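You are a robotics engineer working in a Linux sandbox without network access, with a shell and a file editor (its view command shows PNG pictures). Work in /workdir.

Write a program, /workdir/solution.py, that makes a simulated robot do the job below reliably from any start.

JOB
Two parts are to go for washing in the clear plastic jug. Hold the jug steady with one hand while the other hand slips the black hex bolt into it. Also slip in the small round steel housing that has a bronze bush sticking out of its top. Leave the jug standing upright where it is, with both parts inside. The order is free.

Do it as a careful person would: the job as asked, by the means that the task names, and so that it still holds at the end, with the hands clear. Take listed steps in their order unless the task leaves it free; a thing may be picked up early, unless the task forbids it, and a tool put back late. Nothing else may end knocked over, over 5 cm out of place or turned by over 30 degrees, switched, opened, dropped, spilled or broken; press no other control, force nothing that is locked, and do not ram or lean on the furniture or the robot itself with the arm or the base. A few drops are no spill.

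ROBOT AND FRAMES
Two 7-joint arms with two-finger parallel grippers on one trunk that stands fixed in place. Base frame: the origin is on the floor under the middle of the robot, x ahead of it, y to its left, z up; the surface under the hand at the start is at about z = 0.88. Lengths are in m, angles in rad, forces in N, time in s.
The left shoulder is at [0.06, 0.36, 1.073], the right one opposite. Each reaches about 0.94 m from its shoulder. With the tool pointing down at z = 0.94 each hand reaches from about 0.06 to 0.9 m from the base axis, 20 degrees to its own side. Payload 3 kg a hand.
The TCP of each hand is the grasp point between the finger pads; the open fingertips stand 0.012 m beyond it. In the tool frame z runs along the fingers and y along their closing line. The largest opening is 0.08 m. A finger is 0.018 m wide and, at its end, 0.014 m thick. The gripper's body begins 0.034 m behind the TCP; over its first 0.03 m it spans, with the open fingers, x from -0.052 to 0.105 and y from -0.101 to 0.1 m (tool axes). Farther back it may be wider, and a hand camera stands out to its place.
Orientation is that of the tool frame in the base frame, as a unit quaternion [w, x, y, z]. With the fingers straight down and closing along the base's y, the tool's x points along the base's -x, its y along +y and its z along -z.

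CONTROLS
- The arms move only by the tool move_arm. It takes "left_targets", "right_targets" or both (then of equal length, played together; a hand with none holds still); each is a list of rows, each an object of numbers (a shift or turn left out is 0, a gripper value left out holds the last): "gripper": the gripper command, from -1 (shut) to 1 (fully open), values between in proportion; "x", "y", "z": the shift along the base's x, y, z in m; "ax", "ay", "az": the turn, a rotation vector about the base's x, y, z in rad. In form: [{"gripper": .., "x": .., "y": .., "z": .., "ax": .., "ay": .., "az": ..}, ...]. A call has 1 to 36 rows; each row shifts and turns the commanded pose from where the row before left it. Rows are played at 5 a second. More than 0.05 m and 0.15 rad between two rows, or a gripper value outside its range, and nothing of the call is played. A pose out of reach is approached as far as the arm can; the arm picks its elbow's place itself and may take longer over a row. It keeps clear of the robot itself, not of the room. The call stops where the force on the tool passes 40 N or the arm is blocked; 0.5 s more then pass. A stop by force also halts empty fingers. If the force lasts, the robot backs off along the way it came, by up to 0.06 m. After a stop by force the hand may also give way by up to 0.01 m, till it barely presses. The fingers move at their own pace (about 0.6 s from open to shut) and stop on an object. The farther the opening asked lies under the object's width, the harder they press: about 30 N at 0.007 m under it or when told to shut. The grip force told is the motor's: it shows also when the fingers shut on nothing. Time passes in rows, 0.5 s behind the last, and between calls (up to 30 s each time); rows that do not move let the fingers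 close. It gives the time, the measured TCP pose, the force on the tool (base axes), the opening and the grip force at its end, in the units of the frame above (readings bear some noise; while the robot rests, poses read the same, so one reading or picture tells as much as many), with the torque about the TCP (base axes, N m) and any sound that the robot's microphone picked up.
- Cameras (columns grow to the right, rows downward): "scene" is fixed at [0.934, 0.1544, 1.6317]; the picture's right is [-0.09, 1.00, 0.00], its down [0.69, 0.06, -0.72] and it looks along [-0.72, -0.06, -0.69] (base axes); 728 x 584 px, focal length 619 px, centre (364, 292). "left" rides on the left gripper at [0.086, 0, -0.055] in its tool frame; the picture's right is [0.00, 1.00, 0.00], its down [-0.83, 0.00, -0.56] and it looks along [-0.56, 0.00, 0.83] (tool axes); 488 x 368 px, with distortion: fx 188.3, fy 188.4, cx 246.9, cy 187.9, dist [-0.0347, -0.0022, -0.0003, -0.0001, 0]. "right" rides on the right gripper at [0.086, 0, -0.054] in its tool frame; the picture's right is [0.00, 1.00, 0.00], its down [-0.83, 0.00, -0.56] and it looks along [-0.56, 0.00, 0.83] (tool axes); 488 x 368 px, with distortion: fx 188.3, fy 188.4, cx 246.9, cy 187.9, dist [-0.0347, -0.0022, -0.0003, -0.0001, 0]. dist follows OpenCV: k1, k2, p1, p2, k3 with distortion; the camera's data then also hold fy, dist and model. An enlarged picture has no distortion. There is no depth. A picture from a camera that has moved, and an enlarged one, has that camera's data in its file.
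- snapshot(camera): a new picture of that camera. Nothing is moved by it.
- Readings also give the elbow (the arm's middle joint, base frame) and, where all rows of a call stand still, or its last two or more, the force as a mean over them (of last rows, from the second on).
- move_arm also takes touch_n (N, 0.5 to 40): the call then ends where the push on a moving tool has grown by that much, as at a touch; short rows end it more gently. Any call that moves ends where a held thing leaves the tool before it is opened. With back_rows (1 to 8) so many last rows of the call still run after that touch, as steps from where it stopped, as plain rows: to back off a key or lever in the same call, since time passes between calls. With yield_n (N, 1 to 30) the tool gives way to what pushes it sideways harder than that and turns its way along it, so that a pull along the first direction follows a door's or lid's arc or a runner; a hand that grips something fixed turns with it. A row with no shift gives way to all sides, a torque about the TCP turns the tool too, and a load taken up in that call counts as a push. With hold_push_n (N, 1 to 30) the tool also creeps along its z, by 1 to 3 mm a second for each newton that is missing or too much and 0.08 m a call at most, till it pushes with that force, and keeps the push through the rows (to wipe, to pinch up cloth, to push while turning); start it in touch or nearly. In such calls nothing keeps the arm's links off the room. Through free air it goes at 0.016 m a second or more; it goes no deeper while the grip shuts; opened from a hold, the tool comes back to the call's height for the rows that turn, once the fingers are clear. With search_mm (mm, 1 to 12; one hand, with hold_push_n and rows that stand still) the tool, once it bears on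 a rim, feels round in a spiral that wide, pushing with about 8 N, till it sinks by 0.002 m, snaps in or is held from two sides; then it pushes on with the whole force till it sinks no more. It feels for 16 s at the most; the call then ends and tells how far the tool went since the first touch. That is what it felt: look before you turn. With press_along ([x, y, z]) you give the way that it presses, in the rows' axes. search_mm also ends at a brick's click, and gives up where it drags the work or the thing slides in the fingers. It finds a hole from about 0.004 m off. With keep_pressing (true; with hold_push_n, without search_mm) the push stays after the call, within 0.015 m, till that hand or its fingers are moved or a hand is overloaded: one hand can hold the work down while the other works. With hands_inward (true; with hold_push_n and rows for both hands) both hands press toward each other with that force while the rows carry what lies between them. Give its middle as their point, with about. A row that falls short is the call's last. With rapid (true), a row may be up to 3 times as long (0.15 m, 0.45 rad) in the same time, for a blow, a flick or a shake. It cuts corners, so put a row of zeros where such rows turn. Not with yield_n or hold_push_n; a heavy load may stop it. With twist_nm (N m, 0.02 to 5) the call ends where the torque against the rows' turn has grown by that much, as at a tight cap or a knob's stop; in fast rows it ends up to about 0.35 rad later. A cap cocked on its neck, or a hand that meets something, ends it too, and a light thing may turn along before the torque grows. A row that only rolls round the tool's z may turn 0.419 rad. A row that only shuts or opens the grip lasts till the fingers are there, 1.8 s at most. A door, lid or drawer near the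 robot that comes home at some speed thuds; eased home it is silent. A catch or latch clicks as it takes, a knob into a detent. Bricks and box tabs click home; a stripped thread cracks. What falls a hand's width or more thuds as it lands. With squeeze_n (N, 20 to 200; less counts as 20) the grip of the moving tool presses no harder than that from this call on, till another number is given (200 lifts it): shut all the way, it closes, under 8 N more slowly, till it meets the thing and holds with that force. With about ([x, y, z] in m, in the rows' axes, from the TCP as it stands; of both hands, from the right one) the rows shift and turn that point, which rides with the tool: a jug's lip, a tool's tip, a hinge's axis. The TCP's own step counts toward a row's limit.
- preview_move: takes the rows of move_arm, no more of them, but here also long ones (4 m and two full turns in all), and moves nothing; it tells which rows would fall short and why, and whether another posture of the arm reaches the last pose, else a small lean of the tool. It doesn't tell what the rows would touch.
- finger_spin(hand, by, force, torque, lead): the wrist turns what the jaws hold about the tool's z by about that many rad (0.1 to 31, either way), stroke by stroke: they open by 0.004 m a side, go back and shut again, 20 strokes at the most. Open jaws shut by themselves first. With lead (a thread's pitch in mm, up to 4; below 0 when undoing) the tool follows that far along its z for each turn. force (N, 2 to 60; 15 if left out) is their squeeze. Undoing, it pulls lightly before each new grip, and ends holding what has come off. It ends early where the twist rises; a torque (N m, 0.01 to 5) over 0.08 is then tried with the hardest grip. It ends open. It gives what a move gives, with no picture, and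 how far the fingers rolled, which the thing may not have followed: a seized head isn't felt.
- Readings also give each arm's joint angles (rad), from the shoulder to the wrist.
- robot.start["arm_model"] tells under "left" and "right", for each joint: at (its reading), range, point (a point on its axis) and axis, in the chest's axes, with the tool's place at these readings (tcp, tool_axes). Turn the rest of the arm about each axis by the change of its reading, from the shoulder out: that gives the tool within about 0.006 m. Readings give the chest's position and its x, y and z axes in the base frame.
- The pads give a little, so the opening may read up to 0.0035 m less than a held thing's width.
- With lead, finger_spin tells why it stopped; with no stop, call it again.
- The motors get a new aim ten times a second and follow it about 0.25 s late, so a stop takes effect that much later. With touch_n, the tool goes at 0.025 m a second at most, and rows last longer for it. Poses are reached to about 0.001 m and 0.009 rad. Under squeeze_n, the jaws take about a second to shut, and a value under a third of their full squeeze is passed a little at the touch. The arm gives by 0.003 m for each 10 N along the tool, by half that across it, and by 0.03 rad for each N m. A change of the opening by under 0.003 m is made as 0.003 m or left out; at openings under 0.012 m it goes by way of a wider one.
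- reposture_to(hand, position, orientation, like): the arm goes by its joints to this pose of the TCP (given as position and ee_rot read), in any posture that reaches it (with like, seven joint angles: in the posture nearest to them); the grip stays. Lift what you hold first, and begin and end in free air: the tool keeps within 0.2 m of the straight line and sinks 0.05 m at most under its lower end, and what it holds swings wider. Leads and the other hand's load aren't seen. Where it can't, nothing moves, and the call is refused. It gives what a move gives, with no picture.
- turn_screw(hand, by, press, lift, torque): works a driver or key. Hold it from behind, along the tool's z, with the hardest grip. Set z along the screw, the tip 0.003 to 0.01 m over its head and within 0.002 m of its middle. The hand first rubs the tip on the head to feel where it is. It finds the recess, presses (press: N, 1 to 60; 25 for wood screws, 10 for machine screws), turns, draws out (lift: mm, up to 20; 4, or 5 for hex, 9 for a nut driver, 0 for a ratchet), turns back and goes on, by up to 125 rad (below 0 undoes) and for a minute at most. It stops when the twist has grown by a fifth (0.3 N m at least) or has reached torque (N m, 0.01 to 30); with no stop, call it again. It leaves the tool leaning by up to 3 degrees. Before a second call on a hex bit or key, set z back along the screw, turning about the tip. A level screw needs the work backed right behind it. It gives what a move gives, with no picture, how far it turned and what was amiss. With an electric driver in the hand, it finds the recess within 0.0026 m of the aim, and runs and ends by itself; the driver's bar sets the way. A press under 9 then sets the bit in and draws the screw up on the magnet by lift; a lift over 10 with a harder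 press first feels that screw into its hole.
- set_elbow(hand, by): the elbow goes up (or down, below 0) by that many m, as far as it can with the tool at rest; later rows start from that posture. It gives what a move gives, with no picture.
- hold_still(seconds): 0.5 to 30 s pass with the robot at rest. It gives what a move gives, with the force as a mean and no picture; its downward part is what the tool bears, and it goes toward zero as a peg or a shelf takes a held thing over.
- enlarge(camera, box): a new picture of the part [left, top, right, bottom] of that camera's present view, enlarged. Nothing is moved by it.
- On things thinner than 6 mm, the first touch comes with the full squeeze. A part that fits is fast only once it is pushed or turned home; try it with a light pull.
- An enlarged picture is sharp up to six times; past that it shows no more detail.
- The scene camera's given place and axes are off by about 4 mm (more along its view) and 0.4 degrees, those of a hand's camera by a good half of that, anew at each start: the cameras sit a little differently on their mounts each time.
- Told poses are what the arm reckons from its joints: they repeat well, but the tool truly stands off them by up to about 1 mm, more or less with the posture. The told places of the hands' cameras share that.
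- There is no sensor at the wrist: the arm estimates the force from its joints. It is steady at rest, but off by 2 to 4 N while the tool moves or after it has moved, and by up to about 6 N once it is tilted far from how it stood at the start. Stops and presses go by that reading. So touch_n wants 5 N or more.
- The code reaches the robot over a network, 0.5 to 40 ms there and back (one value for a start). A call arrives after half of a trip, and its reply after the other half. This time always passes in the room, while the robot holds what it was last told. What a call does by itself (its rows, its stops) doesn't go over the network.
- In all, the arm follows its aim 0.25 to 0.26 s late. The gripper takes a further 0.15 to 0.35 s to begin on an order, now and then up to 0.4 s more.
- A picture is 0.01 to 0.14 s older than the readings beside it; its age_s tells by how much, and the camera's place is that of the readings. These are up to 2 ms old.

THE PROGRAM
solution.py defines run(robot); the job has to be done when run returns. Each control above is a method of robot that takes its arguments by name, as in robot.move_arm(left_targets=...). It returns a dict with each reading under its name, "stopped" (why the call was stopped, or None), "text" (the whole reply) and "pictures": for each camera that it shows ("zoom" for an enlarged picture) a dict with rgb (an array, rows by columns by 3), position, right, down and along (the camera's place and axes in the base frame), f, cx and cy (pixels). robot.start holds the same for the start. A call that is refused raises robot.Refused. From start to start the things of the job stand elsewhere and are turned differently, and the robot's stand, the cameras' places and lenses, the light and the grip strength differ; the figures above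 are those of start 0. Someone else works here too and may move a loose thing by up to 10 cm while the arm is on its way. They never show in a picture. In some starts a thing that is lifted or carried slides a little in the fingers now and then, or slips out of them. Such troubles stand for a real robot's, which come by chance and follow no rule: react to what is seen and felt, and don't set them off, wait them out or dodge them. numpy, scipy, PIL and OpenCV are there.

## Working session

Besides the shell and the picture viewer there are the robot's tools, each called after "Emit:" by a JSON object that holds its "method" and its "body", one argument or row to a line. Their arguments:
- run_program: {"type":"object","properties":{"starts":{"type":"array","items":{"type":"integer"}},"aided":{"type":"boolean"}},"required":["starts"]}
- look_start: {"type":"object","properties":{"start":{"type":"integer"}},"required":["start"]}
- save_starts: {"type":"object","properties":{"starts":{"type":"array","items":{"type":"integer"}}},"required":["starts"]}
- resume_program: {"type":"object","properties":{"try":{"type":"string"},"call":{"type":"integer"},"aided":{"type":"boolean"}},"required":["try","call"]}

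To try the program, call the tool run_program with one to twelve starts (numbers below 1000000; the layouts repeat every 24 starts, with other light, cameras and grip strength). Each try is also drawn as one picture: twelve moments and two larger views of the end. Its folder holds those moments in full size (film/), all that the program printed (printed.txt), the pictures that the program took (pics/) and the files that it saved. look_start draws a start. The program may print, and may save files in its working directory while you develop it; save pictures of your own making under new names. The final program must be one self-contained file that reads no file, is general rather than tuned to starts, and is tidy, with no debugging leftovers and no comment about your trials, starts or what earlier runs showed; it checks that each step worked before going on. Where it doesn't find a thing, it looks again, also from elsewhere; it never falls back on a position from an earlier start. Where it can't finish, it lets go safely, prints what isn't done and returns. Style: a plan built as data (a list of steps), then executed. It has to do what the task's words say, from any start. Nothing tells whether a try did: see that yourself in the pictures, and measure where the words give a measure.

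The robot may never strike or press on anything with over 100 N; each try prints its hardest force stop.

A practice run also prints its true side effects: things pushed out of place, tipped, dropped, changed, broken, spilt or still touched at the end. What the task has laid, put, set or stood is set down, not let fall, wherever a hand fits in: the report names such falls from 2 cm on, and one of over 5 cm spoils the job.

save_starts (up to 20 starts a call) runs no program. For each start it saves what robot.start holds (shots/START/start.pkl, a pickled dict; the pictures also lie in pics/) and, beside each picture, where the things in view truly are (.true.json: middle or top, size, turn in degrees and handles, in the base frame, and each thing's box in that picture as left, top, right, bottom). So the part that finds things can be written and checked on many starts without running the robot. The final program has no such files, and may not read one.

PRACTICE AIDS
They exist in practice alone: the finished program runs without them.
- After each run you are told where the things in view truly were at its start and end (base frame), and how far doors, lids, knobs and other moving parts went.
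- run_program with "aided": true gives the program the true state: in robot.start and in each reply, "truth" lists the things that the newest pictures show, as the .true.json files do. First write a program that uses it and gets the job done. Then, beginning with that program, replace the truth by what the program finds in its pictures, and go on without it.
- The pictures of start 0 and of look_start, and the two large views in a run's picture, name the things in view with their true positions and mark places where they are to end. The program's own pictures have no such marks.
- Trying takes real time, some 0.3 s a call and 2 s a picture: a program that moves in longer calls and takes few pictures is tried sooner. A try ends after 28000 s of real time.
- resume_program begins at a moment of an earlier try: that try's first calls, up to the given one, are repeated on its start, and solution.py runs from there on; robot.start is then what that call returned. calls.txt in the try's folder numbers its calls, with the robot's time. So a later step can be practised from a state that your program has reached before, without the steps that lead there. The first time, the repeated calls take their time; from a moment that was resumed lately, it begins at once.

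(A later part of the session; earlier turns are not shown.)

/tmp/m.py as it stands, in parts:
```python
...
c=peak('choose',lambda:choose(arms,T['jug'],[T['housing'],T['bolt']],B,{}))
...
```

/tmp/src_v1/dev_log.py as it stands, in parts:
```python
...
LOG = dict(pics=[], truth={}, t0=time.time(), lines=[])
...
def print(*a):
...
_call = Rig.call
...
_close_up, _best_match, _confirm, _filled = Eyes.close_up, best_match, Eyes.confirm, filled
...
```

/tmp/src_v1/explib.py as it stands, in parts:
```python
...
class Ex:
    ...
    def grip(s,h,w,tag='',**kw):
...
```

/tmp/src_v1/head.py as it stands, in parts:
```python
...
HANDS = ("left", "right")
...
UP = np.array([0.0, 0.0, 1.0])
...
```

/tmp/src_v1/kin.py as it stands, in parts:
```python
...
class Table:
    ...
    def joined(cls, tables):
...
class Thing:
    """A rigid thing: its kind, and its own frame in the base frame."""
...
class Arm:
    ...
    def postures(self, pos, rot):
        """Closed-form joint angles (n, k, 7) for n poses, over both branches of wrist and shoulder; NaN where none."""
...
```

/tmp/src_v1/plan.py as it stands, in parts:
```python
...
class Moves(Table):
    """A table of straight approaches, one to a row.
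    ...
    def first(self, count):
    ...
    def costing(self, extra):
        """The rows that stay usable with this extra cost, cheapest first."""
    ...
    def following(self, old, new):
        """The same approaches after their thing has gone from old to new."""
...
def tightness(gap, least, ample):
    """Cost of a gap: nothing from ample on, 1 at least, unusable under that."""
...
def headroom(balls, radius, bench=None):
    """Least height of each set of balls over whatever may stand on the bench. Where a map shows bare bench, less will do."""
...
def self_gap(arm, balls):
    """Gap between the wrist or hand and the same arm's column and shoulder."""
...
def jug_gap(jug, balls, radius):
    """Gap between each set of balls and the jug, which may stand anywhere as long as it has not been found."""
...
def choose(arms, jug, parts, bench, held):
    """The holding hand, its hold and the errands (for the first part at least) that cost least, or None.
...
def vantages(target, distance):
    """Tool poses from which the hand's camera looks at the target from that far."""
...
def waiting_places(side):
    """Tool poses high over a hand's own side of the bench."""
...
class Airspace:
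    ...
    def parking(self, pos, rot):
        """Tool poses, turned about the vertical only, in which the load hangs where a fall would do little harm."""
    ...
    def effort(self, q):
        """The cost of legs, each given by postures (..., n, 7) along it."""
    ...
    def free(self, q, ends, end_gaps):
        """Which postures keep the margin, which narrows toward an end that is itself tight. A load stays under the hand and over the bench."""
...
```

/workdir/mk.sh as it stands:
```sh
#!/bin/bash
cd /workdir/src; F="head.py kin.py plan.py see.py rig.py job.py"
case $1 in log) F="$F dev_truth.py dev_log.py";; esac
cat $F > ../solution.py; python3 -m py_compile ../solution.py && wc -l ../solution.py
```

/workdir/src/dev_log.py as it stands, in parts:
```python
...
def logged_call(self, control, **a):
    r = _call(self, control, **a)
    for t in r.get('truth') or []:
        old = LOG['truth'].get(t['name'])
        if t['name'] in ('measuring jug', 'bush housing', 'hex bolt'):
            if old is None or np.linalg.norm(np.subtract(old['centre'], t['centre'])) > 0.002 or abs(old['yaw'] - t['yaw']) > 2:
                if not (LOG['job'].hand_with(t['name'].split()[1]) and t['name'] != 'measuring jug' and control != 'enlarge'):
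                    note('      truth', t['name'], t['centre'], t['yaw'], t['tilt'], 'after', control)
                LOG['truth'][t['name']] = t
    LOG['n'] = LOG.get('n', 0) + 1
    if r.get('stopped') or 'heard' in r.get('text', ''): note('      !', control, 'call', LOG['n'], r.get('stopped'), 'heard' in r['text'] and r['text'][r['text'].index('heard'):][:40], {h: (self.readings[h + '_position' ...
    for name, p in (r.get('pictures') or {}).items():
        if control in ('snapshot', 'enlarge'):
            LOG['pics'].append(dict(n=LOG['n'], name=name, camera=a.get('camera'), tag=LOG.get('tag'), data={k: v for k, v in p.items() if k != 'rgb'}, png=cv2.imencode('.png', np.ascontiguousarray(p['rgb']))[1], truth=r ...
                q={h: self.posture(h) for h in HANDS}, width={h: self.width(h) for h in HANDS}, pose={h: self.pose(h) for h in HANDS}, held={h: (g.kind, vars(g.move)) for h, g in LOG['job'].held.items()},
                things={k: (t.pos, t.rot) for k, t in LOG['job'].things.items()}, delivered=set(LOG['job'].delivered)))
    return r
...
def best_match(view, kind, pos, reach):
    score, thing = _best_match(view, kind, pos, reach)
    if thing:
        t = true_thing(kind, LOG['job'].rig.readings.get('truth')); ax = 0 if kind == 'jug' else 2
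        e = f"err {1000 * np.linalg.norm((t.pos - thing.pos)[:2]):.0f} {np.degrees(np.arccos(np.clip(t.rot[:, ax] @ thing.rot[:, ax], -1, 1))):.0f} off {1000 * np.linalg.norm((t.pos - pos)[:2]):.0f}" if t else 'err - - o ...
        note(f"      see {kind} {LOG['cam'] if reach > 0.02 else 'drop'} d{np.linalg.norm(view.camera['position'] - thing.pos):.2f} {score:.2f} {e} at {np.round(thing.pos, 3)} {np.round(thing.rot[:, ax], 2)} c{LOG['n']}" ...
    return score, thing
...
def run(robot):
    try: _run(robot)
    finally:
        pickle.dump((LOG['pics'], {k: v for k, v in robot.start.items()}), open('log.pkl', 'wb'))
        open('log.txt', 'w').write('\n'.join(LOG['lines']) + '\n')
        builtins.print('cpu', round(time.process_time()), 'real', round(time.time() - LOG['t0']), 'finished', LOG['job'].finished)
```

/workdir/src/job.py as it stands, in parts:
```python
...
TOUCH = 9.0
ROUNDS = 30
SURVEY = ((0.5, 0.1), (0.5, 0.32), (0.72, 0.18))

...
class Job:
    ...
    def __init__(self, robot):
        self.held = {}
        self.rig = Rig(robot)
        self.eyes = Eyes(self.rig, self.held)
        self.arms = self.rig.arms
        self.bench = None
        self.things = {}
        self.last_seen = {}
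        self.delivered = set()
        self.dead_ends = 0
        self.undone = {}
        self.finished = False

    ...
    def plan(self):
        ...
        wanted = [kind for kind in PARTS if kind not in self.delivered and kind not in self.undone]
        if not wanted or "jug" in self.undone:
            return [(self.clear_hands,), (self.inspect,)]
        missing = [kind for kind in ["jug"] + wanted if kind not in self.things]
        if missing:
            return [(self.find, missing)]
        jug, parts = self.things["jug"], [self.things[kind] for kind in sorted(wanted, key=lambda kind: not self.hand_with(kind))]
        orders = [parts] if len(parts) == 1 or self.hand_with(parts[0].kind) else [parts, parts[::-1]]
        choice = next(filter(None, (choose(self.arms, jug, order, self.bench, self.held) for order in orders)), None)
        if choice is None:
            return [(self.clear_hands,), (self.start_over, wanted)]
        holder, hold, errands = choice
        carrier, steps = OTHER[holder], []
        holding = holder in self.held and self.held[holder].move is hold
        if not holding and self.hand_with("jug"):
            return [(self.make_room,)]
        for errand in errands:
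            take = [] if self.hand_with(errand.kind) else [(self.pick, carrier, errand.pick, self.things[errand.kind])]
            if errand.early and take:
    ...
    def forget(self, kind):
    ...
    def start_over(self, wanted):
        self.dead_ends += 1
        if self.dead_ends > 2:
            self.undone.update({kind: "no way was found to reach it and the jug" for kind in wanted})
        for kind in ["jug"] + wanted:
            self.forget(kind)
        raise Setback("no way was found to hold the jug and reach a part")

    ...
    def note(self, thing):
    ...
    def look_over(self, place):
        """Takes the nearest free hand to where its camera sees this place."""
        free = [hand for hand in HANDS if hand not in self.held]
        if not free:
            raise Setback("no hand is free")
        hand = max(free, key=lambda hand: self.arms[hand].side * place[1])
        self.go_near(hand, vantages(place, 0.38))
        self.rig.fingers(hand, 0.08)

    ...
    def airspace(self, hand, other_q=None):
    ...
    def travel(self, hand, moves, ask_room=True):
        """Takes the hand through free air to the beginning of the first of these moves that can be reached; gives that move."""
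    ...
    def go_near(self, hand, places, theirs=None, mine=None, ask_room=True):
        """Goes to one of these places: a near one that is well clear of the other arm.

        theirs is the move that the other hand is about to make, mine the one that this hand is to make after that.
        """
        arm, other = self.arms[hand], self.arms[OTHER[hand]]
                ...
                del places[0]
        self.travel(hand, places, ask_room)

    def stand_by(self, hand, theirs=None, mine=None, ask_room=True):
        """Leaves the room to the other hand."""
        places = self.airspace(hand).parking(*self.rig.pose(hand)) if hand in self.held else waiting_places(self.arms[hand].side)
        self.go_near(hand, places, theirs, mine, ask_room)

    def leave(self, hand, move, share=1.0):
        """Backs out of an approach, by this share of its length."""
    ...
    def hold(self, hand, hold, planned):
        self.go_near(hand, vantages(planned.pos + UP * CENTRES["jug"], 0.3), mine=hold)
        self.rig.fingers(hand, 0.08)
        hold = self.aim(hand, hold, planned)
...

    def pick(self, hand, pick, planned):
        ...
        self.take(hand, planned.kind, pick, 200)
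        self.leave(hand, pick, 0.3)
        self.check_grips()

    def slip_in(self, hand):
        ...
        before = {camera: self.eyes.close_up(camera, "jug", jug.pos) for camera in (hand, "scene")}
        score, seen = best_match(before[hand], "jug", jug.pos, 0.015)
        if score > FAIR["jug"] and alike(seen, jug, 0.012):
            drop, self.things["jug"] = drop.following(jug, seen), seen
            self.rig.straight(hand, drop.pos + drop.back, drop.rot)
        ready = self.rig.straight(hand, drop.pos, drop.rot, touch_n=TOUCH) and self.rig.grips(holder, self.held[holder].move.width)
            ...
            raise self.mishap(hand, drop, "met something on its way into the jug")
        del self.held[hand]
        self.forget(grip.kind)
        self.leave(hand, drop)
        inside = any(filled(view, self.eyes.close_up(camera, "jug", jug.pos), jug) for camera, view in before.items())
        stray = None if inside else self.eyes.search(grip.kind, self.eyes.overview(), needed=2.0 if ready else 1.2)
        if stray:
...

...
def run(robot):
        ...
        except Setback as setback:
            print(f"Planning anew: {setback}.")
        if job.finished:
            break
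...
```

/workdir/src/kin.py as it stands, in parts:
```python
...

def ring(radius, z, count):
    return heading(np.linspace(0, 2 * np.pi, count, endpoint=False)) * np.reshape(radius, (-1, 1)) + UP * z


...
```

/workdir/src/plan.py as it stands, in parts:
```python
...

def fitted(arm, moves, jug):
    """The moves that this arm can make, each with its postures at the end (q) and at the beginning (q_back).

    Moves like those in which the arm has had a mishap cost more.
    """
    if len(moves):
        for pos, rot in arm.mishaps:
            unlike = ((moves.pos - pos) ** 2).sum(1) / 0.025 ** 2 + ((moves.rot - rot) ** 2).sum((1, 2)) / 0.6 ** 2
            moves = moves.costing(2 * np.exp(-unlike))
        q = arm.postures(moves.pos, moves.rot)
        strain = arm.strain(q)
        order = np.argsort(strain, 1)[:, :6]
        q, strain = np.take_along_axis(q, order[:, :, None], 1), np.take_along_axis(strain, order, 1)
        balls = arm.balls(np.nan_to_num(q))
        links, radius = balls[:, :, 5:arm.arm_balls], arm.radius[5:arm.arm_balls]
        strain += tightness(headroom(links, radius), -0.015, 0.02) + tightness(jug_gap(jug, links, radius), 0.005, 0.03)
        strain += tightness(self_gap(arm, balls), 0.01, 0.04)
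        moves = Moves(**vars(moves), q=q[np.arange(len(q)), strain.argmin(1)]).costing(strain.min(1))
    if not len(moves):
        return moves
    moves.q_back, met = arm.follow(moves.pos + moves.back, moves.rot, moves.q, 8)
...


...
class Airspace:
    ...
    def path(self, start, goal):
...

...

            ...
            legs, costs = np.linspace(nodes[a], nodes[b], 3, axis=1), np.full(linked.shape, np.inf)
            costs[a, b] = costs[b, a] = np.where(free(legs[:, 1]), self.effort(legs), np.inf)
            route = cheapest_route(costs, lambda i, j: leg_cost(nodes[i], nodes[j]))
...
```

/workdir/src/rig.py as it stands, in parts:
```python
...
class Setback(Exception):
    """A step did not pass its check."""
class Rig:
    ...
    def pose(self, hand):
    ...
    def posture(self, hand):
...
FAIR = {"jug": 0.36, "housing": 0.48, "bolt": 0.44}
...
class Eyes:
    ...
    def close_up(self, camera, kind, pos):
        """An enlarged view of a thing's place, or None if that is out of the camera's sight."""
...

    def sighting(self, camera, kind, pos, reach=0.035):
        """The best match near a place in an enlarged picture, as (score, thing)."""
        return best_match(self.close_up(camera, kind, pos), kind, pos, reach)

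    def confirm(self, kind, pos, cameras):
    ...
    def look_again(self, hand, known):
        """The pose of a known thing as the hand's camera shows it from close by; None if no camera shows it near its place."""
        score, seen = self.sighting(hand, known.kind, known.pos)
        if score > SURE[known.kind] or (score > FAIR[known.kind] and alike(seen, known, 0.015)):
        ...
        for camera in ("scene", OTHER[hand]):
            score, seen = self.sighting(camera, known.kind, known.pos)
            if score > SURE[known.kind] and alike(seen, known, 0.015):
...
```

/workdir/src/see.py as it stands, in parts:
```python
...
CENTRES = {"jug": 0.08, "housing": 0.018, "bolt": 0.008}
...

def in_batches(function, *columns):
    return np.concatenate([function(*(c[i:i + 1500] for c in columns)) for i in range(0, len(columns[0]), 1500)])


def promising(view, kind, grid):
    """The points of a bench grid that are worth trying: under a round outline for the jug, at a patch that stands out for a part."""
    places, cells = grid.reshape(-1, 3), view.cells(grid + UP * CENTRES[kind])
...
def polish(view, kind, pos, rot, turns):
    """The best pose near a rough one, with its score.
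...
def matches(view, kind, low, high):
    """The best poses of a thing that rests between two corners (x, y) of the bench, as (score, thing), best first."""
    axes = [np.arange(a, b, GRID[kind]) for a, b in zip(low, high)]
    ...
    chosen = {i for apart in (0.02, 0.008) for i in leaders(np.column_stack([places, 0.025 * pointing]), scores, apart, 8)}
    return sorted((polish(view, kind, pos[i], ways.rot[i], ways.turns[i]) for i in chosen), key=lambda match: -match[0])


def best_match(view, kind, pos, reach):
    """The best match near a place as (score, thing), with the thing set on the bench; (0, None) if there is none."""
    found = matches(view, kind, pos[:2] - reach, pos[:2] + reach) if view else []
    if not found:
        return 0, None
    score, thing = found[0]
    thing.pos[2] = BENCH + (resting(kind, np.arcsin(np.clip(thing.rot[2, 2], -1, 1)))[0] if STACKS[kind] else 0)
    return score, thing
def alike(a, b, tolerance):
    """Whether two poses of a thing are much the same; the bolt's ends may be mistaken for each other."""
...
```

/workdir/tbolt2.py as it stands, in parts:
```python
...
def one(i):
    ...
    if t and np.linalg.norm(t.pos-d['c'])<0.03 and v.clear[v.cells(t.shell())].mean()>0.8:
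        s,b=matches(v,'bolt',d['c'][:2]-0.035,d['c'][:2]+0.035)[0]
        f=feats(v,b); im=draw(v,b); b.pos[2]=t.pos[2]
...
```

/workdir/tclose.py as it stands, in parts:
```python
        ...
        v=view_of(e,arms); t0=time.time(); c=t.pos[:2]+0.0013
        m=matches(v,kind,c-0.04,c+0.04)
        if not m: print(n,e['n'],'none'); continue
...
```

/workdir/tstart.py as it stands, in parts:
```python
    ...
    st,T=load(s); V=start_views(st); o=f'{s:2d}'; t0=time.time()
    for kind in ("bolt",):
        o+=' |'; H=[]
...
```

```bash
cd /workdir; export OMP_NUM_THREADS=1 OPENBLAS_NUM_THREADS=1; python3 - <<'E'
def sub(f,a,b):
    s=open('src/'+f).read(); assert s.count(a)==1,(f,a,s.count(a)); open('src/'+f,'w').write(s.replace(a,b))
sub('see.py','''def in_batches(function, *columns):
    return np.concatenate([function(*(c[i:i + 1500] for c in columns)) for i in range(0, len(columns[0]), 1500)])


''','')
sub('kin.py','''def ring(radius, z, count):''','''def in_batches(function, *columns):
    """The function's results for long columns, worked out a few hundred rows at a time to spare memory."""
    return np.concatenate([function(*(c[i:i + 300] for c in columns)) for i in range(0, len(columns[0]), 300)])


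def ring(radius, z, count):''')
sub('plan.py','''def fitted(arm, moves, jug):
    """The moves that this arm can make, each with its postures at the end (q) and at the beginning (q_back).

    Moves like those in which the arm has had a mishap cost more.
    """
    if len(moves):
        for pos, rot in arm.mishaps:
            unlike = ((moves.pos - pos) ** 2).sum(1) / 0.025 ** 2 + ((moves.rot - rot) ** 2).sum((1, 2)) / 0.6 ** 2
            moves = moves.costing(2 * np.exp(-unlike))
        q = arm.postures(moves.pos, moves.rot)
        strain = arm.strain(q)
        order = np.argsort(strain, 1)[:, :6]
        q, strain = np.take_along_axis(q, order[:, :, None], 1), np.take_along_axis(strain, order, 1)
        balls = arm.balls(np.nan_to_num(q))
        links, radius = balls[:, :, 5:arm.arm_balls], arm.radius[5:arm.arm_balls]
        strain += tightness(headroom(links, radius), -0.015, 0.02) + tightness(jug_gap(jug, links, radius), 0.005, 0.03)
        strain += tightness(self_gap(arm, balls), 0.01, 0.04)
        moves = Moves(**vars(moves), q=q[np.arange(len(q)), strain.argmin(1)]).costing(strain.min(1))
    if not len(moves):
''','''def easiest_postures(arm, jug, pos, rot):
    """For each tool pose a row of the seven joint angles that suit it best and, last, their cost."""
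    q = arm.postures(pos, rot)
    strain = arm.strain(q)
    order = np.argsort(strain, 1)[:, :6]
    q, strain = np.take_along_axis(q, order[:, :, None], 1), np.take_along_axis(strain, order, 1)
    balls = arm.balls(np.nan_to_num(q))
    links, radius = balls[:, :, 5:arm.arm_balls], arm.radius[5:arm.arm_balls]
    strain += tightness(headroom(links, radius), -0.015, 0.02) + tightness(jug_gap(jug, links, radius), 0.005, 0.03)
    strain += tightness(self_gap(arm, balls), 0.01, 0.04)
    return np.column_stack([q[np.arange(len(q)), strain.argmin(1)], strain.min(1)])


def fitted(arm, moves, jug):
    """The moves that this arm can make, each with its postures at the end (q) and at the beginning (q_back).

    Moves like those in which the arm has had a mishap cost more.
    """
    if len(moves):
        for pos, rot in arm.mishaps:
            unlike = ((moves.pos - pos) ** 2).sum(1) / 0.025 ** 2 + ((moves.rot - rot) ** 2).sum((1, 2)) / 0.6 ** 2
            moves = moves.costing(2 * np.exp(-unlike))
        rows = in_batches(partial(easiest_postures, arm, jug), moves.pos, moves.rot)
        moves = Moves(**vars(moves), q=rows[:, :7]).costing(rows[:, 7])
    if not len(moves):
''')
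sub('plan.py','''np.where(free(legs[:, 1]), self.effort(legs), np.inf)''','''np.where(in_batches(free, legs[:, 1]), in_batches(self.effort, legs), np.inf)''')
sub('see.py','''def best_match(view, kind, pos, reach):
    """The best match near a place as (score, thing), with the thing set on the bench; (0, None) if there is none."""
    found = matches(view, kind, pos[:2] - reach, pos[:2] + reach) if view else []
    if not found:
        return 0, None
    score, thing = found[0]
''','''def best_match(view, kind, pos, reach, expected=None):
    """The best match near a place as (score, thing), with the thing set on the bench; (0, None) if there is none.

    Of two that fit about as well, it is the one that is like the expected pose.
    """
    found = matches(view, kind, pos[:2] - reach, pos[:2] + reach) if view else []
    if not found:
        return 0, None
    score, thing = max(found, key=lambda match: match[0] + (0.03 if expected and alike(match[1], expected, 0.015) else 0))
''')
sub('see.py','''    """The best poses of a thing that rests between two corners (x, y) of the bench, as (score, thing), best first."""''','''    """The best poses of a thing that rests between two corners (x, y) of the bench, as (score, thing)."""''')
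sub('see.py','''    return sorted((polish(view, kind, pos[i], ways.rot[i], ways.turns[i]) for i in chosen), key=lambda match: -match[0])''','''    return [polish(view, kind, pos[i], ways.rot[i], ways.turns[i]) for i in chosen]''')
sub('rig.py','''    def sighting(self, camera, kind, pos, reach=0.035):
        """The best match near a place in an enlarged picture, as (score, thing)."""
        return best_match(self.close_up(camera, kind, pos), kind, pos, reach)
''','''    def sighting(self, camera, kind, pos, expected=None):
        """The best match near a place in an enlarged picture, as (score, thing)."""
        return best_match(self.close_up(camera, kind, pos), kind, pos, 0.035, expected)
''')
sub('rig.py','self.sighting(hand, known.kind, known.pos)','self.sighting(hand, known.kind, known.pos, known)')
sub('rig.py','self.sighting(camera, known.kind, known.pos)','self.sighting(camera, known.kind, known.pos, known)')
sub('job.py','''        score, seen = best_match(before[hand], "jug", jug.pos, 0.015)
        if score > FAIR["jug"] and alike(seen, jug, 0.012):
            drop, self.things["jug"] = drop.following(jug, seen), seen
''','''        score, seen = best_match(before[hand], "jug", jug.pos, 0.02)
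        if score > FAIR["jug"] and np.linalg.norm(seen.pos - jug.pos) < 0.02:
            self.things["jug"] = Thing("jug", seen.pos, jug.rot)
            drop = drop.following(jug, self.things["jug"])
''')
sub('job.py','''        """Goes to one of these places: a near one that is well clear of the other arm.
''','''        """Goes to one of these places, a near one that is well clear of the other arm; tells whether there is one.
''')
sub('job.py','''        self.travel(hand, places, ask_room)

''','''        if places:
            self.travel(hand, places, ask_room)
        return bool(places)

''')
sub('job.py','''        """Leaves the room to the other hand."""
        places = self.airspace(hand).parking(*self.rig.pose(hand)) if hand in self.held else waiting_places(self.arms[hand].side)
        self.go_near(hand, places, theirs, mine, ask_room)
''','''        """Leaves the room to the other hand: low over bare bench if it has a load and that can be done, else high up."""
        if not (hand in self.held and self.go_near(hand, self.airspace(hand).parking(*self.rig.pose(hand)), theirs, mine, ask_room)):
            self.go_near(hand, waiting_places(self.arms[hand].side), theirs, mine, ask_room)
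''')
sub('job.py','''        self.go_near(hand, vantages(place, 0.38))
''','''        if not self.go_near(hand, vantages(place, 0.38)):
            raise Setback("the place cannot be looked at")
''')
sub('job.py','''        self.go_near(hand, vantages(planned.pos + UP * CENTRES["jug"], 0.3), mine=hold)
''','''        any(self.go_near(hand, vantages(planned.pos + UP * CENTRES["jug"], distance), mine=hold) for distance in (0.3, 0.42))
''')
sub('job.py','''        self.dead_ends = 0
''','''        self.stalls = 0
        self.dead_ends = 0
''')
sub('job.py','''        choice = next(filter(None, (choose(self.arms, jug, order, self.bench, self.held) for order in orders)), None)
        if choice is None:
''','''        choices = filter(None, (choose(self.arms, jug, order, self.bench, self.held) for order in orders))
        choice = next(choices, None) if self.stalls < PATIENCE else None
        if choice is None:
''')
sub('job.py','''        self.dead_ends += 1
''','''        self.stalls, self.dead_ends = 0, self.dead_ends + 1
''')
sub('job.py','''        self.leave(hand, pick, 0.3)
''','''        self.stalls = 0
        self.leave(hand, pick, 0.3)
''')
sub('job.py','''        del self.held[hand]
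        self.forget(grip.kind)
        self.leave(hand, drop)
''','''        del self.held[hand]
        self.stalls = 0
        self.forget(grip.kind)
        self.leave(hand, drop)
''')
sub('job.py','''            print(f"Planning anew: {setback}.")
''','''            job.stalls += 1
            print(f"Planning anew: {setback}.")
''')
sub('job.py','''ROUNDS = 30
''','''ROUNDS = 45
PATIENCE = 6
''')
sub('dev_log.py','''def best_match(view, kind, pos, reach):
    score, thing = _best_match(view, kind, pos, reach)''','''def best_match(view, kind, pos, reach, *more):
    score, thing = _best_match(view, kind, pos, reach, *more)''')
sub('dev_log.py',"if reach > 0.02 else","if reach > 0.03 else")
sub('dev_log.py','''    r = _call(self, control, **a)
''','''    try: r = _call(self, control, **a)
    except Setback as e: note('      REFUSED', e, {h: self.posture(h).tolist() for h in HANDS}, a if control == 'reposture_to' else ''); raise
''')
sub('dev_log.py',"'finished', LOG['job'].finished)","'MB', __import__('resource').getrusage(0).ru_maxrss >> 10, 'finished', LOG['job'].finished)")
E
sed -i "s/s,b=matches(v,'bolt',d\['c'\]\[:2\]-0.035,d\['c'\]\[:2\]+0.035)\[0\]/s,b=max(matches(v,'bolt',d['c'][:2]-0.035,d['c'][:2]+0.035),key=lambda m:m[0])/" tbolt2.py; sed -i 's/m=matches(v,kind,c-0.04,c+0.04)/m=sorted(matches(v,kind,c-0.04,c+0.04),key=lambda m:-m[0])/' tclose.py; python3 /tmp/m.py;  python3 tclose.py housing 'runs/01[3-6]*'
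```

```text
views 74 MB 0.8 s rss 176
jug 118 MB 2.4 s rss 281
housing 66 MB 7.2 s rss 343
bolt 21 MB 5.4 s rss 343
bench 7 MB 0.0 s rss 343
choose 56 MB 10.9 s rss 360
path 16 MB 0.6 s rss 361
016_start35 8 none
016_start35 9 none
016_start35 10 none
016_start35 11 none
016_start35 12 none
016_start35 41 none
hand 119
   score [0.46 0.66 0.75 0.78 0.8  0.84 0.89]
   false [0.29 0.33 0.37 0.4  0.42 0.5  0.56]
   mm [ 0.37  1.02  1.8   2.81  4.22  6.46 36.82]
   deg [  0.   0.   0.   0.   0.   0. 180.]
   s [0.47 0.65 0.72 0.77 0.82 0.89 1.  ]
scene 63
   score [0.44 0.56 0.62 0.68 0.78 0.82 0.83]
   false [0.36 0.38 0.39 0.44 0.5  0.55 0.72]
   mm [ 0.99  2.26  3.53  6.41  9.89 12.44 32.86]
   deg [  0.     0.     0.     0.     0.     1.34 113.38]
   s [0.48 0.57 0.72 0.76 0.8  0.92 0.96]
22 bad
```

```bash
cd /workdir; python3 - <<'E'
def sub(f,a,b):
    s=open('src/'+f).read(); assert s.count(a)==1,(f,a,s.count(a)); open('src/'+f,'w').write(s.replace(a,b))
sub('job.py','''        any(self.go_near(hand, vantages(planned.pos + UP * CENTRES["jug"], distance), mine=hold) for distance in (0.3, 0.42))
''','''        middle = planned.pos + UP * CENTRES["jug"]
        self.go_near(hand, Moves.joined([vantages(middle, 0.3), vantages(middle, 0.42).costing(2)]), mine=hold)
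''')
E
./mk.sh log
```

```text
1804 ../solution.py
```

View /tmp/housing.png

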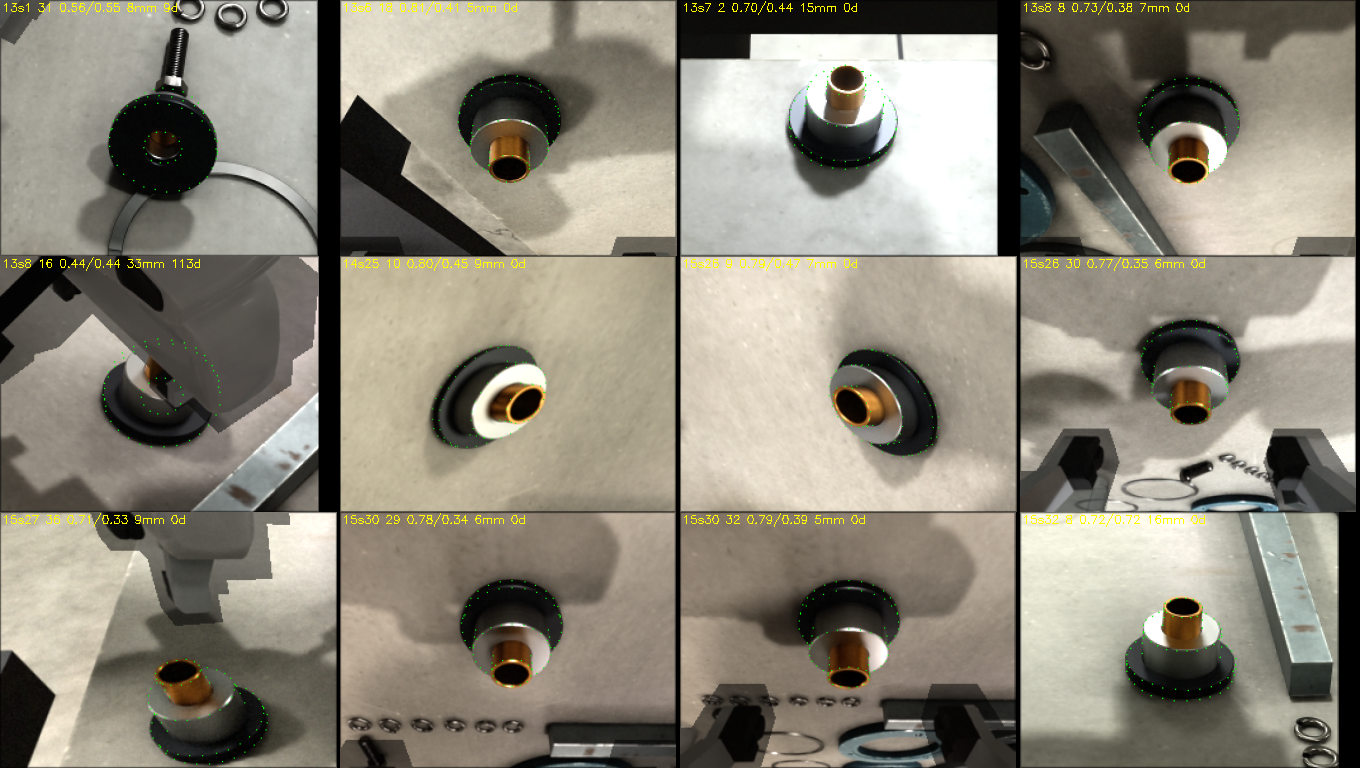

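```bash
cd /workdir; export OMP_NUM_THREADS=1 OPENBLAS_NUM_THREADS=1; sed -i 's/for kind in ("bolt",)/for kind in ("housing",)/' tstart.py; (python3 tstart.py $(seq 0 2 38) > /tmp/o1 &  python3 tstart.py $(seq 1 2 39) > /tmp/o2; wait); paste /tmp/o1 /tmp/o2
```

```text
 0 | 75/37  58/36  62/42  r0 1.05 0.38 8s	 1 | 49/41  43/37   0/47* r0 0.32 0.17 7s
 2 | 75/45  46/36  69/41  r0 1.00 0.36 8s	 3 | 71/27  63/38  60/36  r0 1.04 0.24 8s
 4 | 72/32  53/46  67/36  r0 1.03 0.24 8s	 5 | 76/38  66/38  63/35  r0 1.15 0.49 7s
 6 | 73/39  57/44  69/48  r0 1.09 0.35 9s	 7 | 51/37  53/35  71/51  r0 0.85 0.33 7s
 8 | 69/39  55/40  53/37  r0 0.86 0.23 8s	 9 | 70/42  60/37  48/38  r0 0.88 0.36 8s
10 | 67/47  58/33  65/48  r0 1.00 0.35 8s	11 | 53/50  58/40  77/47  r0 0.98 0.25 8s
12 | 75/34  56/35  55/46  r0 0.96 0.42 7s	13 | 49/37   0/39* 47/50* r0 0.36 0.20 8s
14 | 66/31  63/38   0/37* r0 0.68 0.28 8s	15 | 59/54  60/40  70/40  r0 0.99 0.32 9s
16 | 73/44  67/36  68/37  r0 1.18 0.33 9s	17 | 74/42  56/41  61/35  r0 1.01 0.42 8s
18 | 62/44  60/32  72/45  r0 1.04 0.26 7s	19 | 72/36  50/43  71/47  r0 1.03 0.32 7s
20 | 66/43   0/35* 47/50* r0 0.53 0.32 7s	21 | 78/33  63/36   0/46* r0 0.82 0.23 6s
22 | 51/39  62/34  76/51  r0 0.99 0.39 6s	23 | 52/40  63/35  72/49  r0 0.97 0.19 8s
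24 | 75/40  37/40* 76/43  r0 0.91 0.39 6s	25 | 52/44  54/40  68/46  r0 0.84 0.20 7s
26 | 72/32  59/36  64/50  r0 1.05 0.30 7s	27 | 76/39  54/34  71/36  r0 1.11 0.28 7s
28 | 69/36  55/42  63/37  r0 0.97 0.30 7s	29 | 80/47  62/37  60/36  r0 1.11 0.57 7s
30 | 56/37  53/37  67/47  r0 0.86 0.29 7s	31 | 66/41  63/35  74/46  r0 1.13 0.21 7s
32 | 63/43  54/41  71/36  r0 0.98 0.33 6s	33 | 75/41   0/38* 45/49* r0 0.61 0.27 7s
34 | 52/41  63/38  72/46  r0 0.96 0.47 7s	35 | 47/31   0/39* 33/39* r0 0.18 0.17 6s
36 | 64/40  55/34  56/47  r0 0.84 0.47 6s	37 | 55/39  47/46  60/48  r0 0.72 0.26 6s
38 | 52/41  61/36  70/46  r0 0.93 0.38 6s	39 | 59/40   0/34* 64/45  r0 0.63 0.15 7s
```

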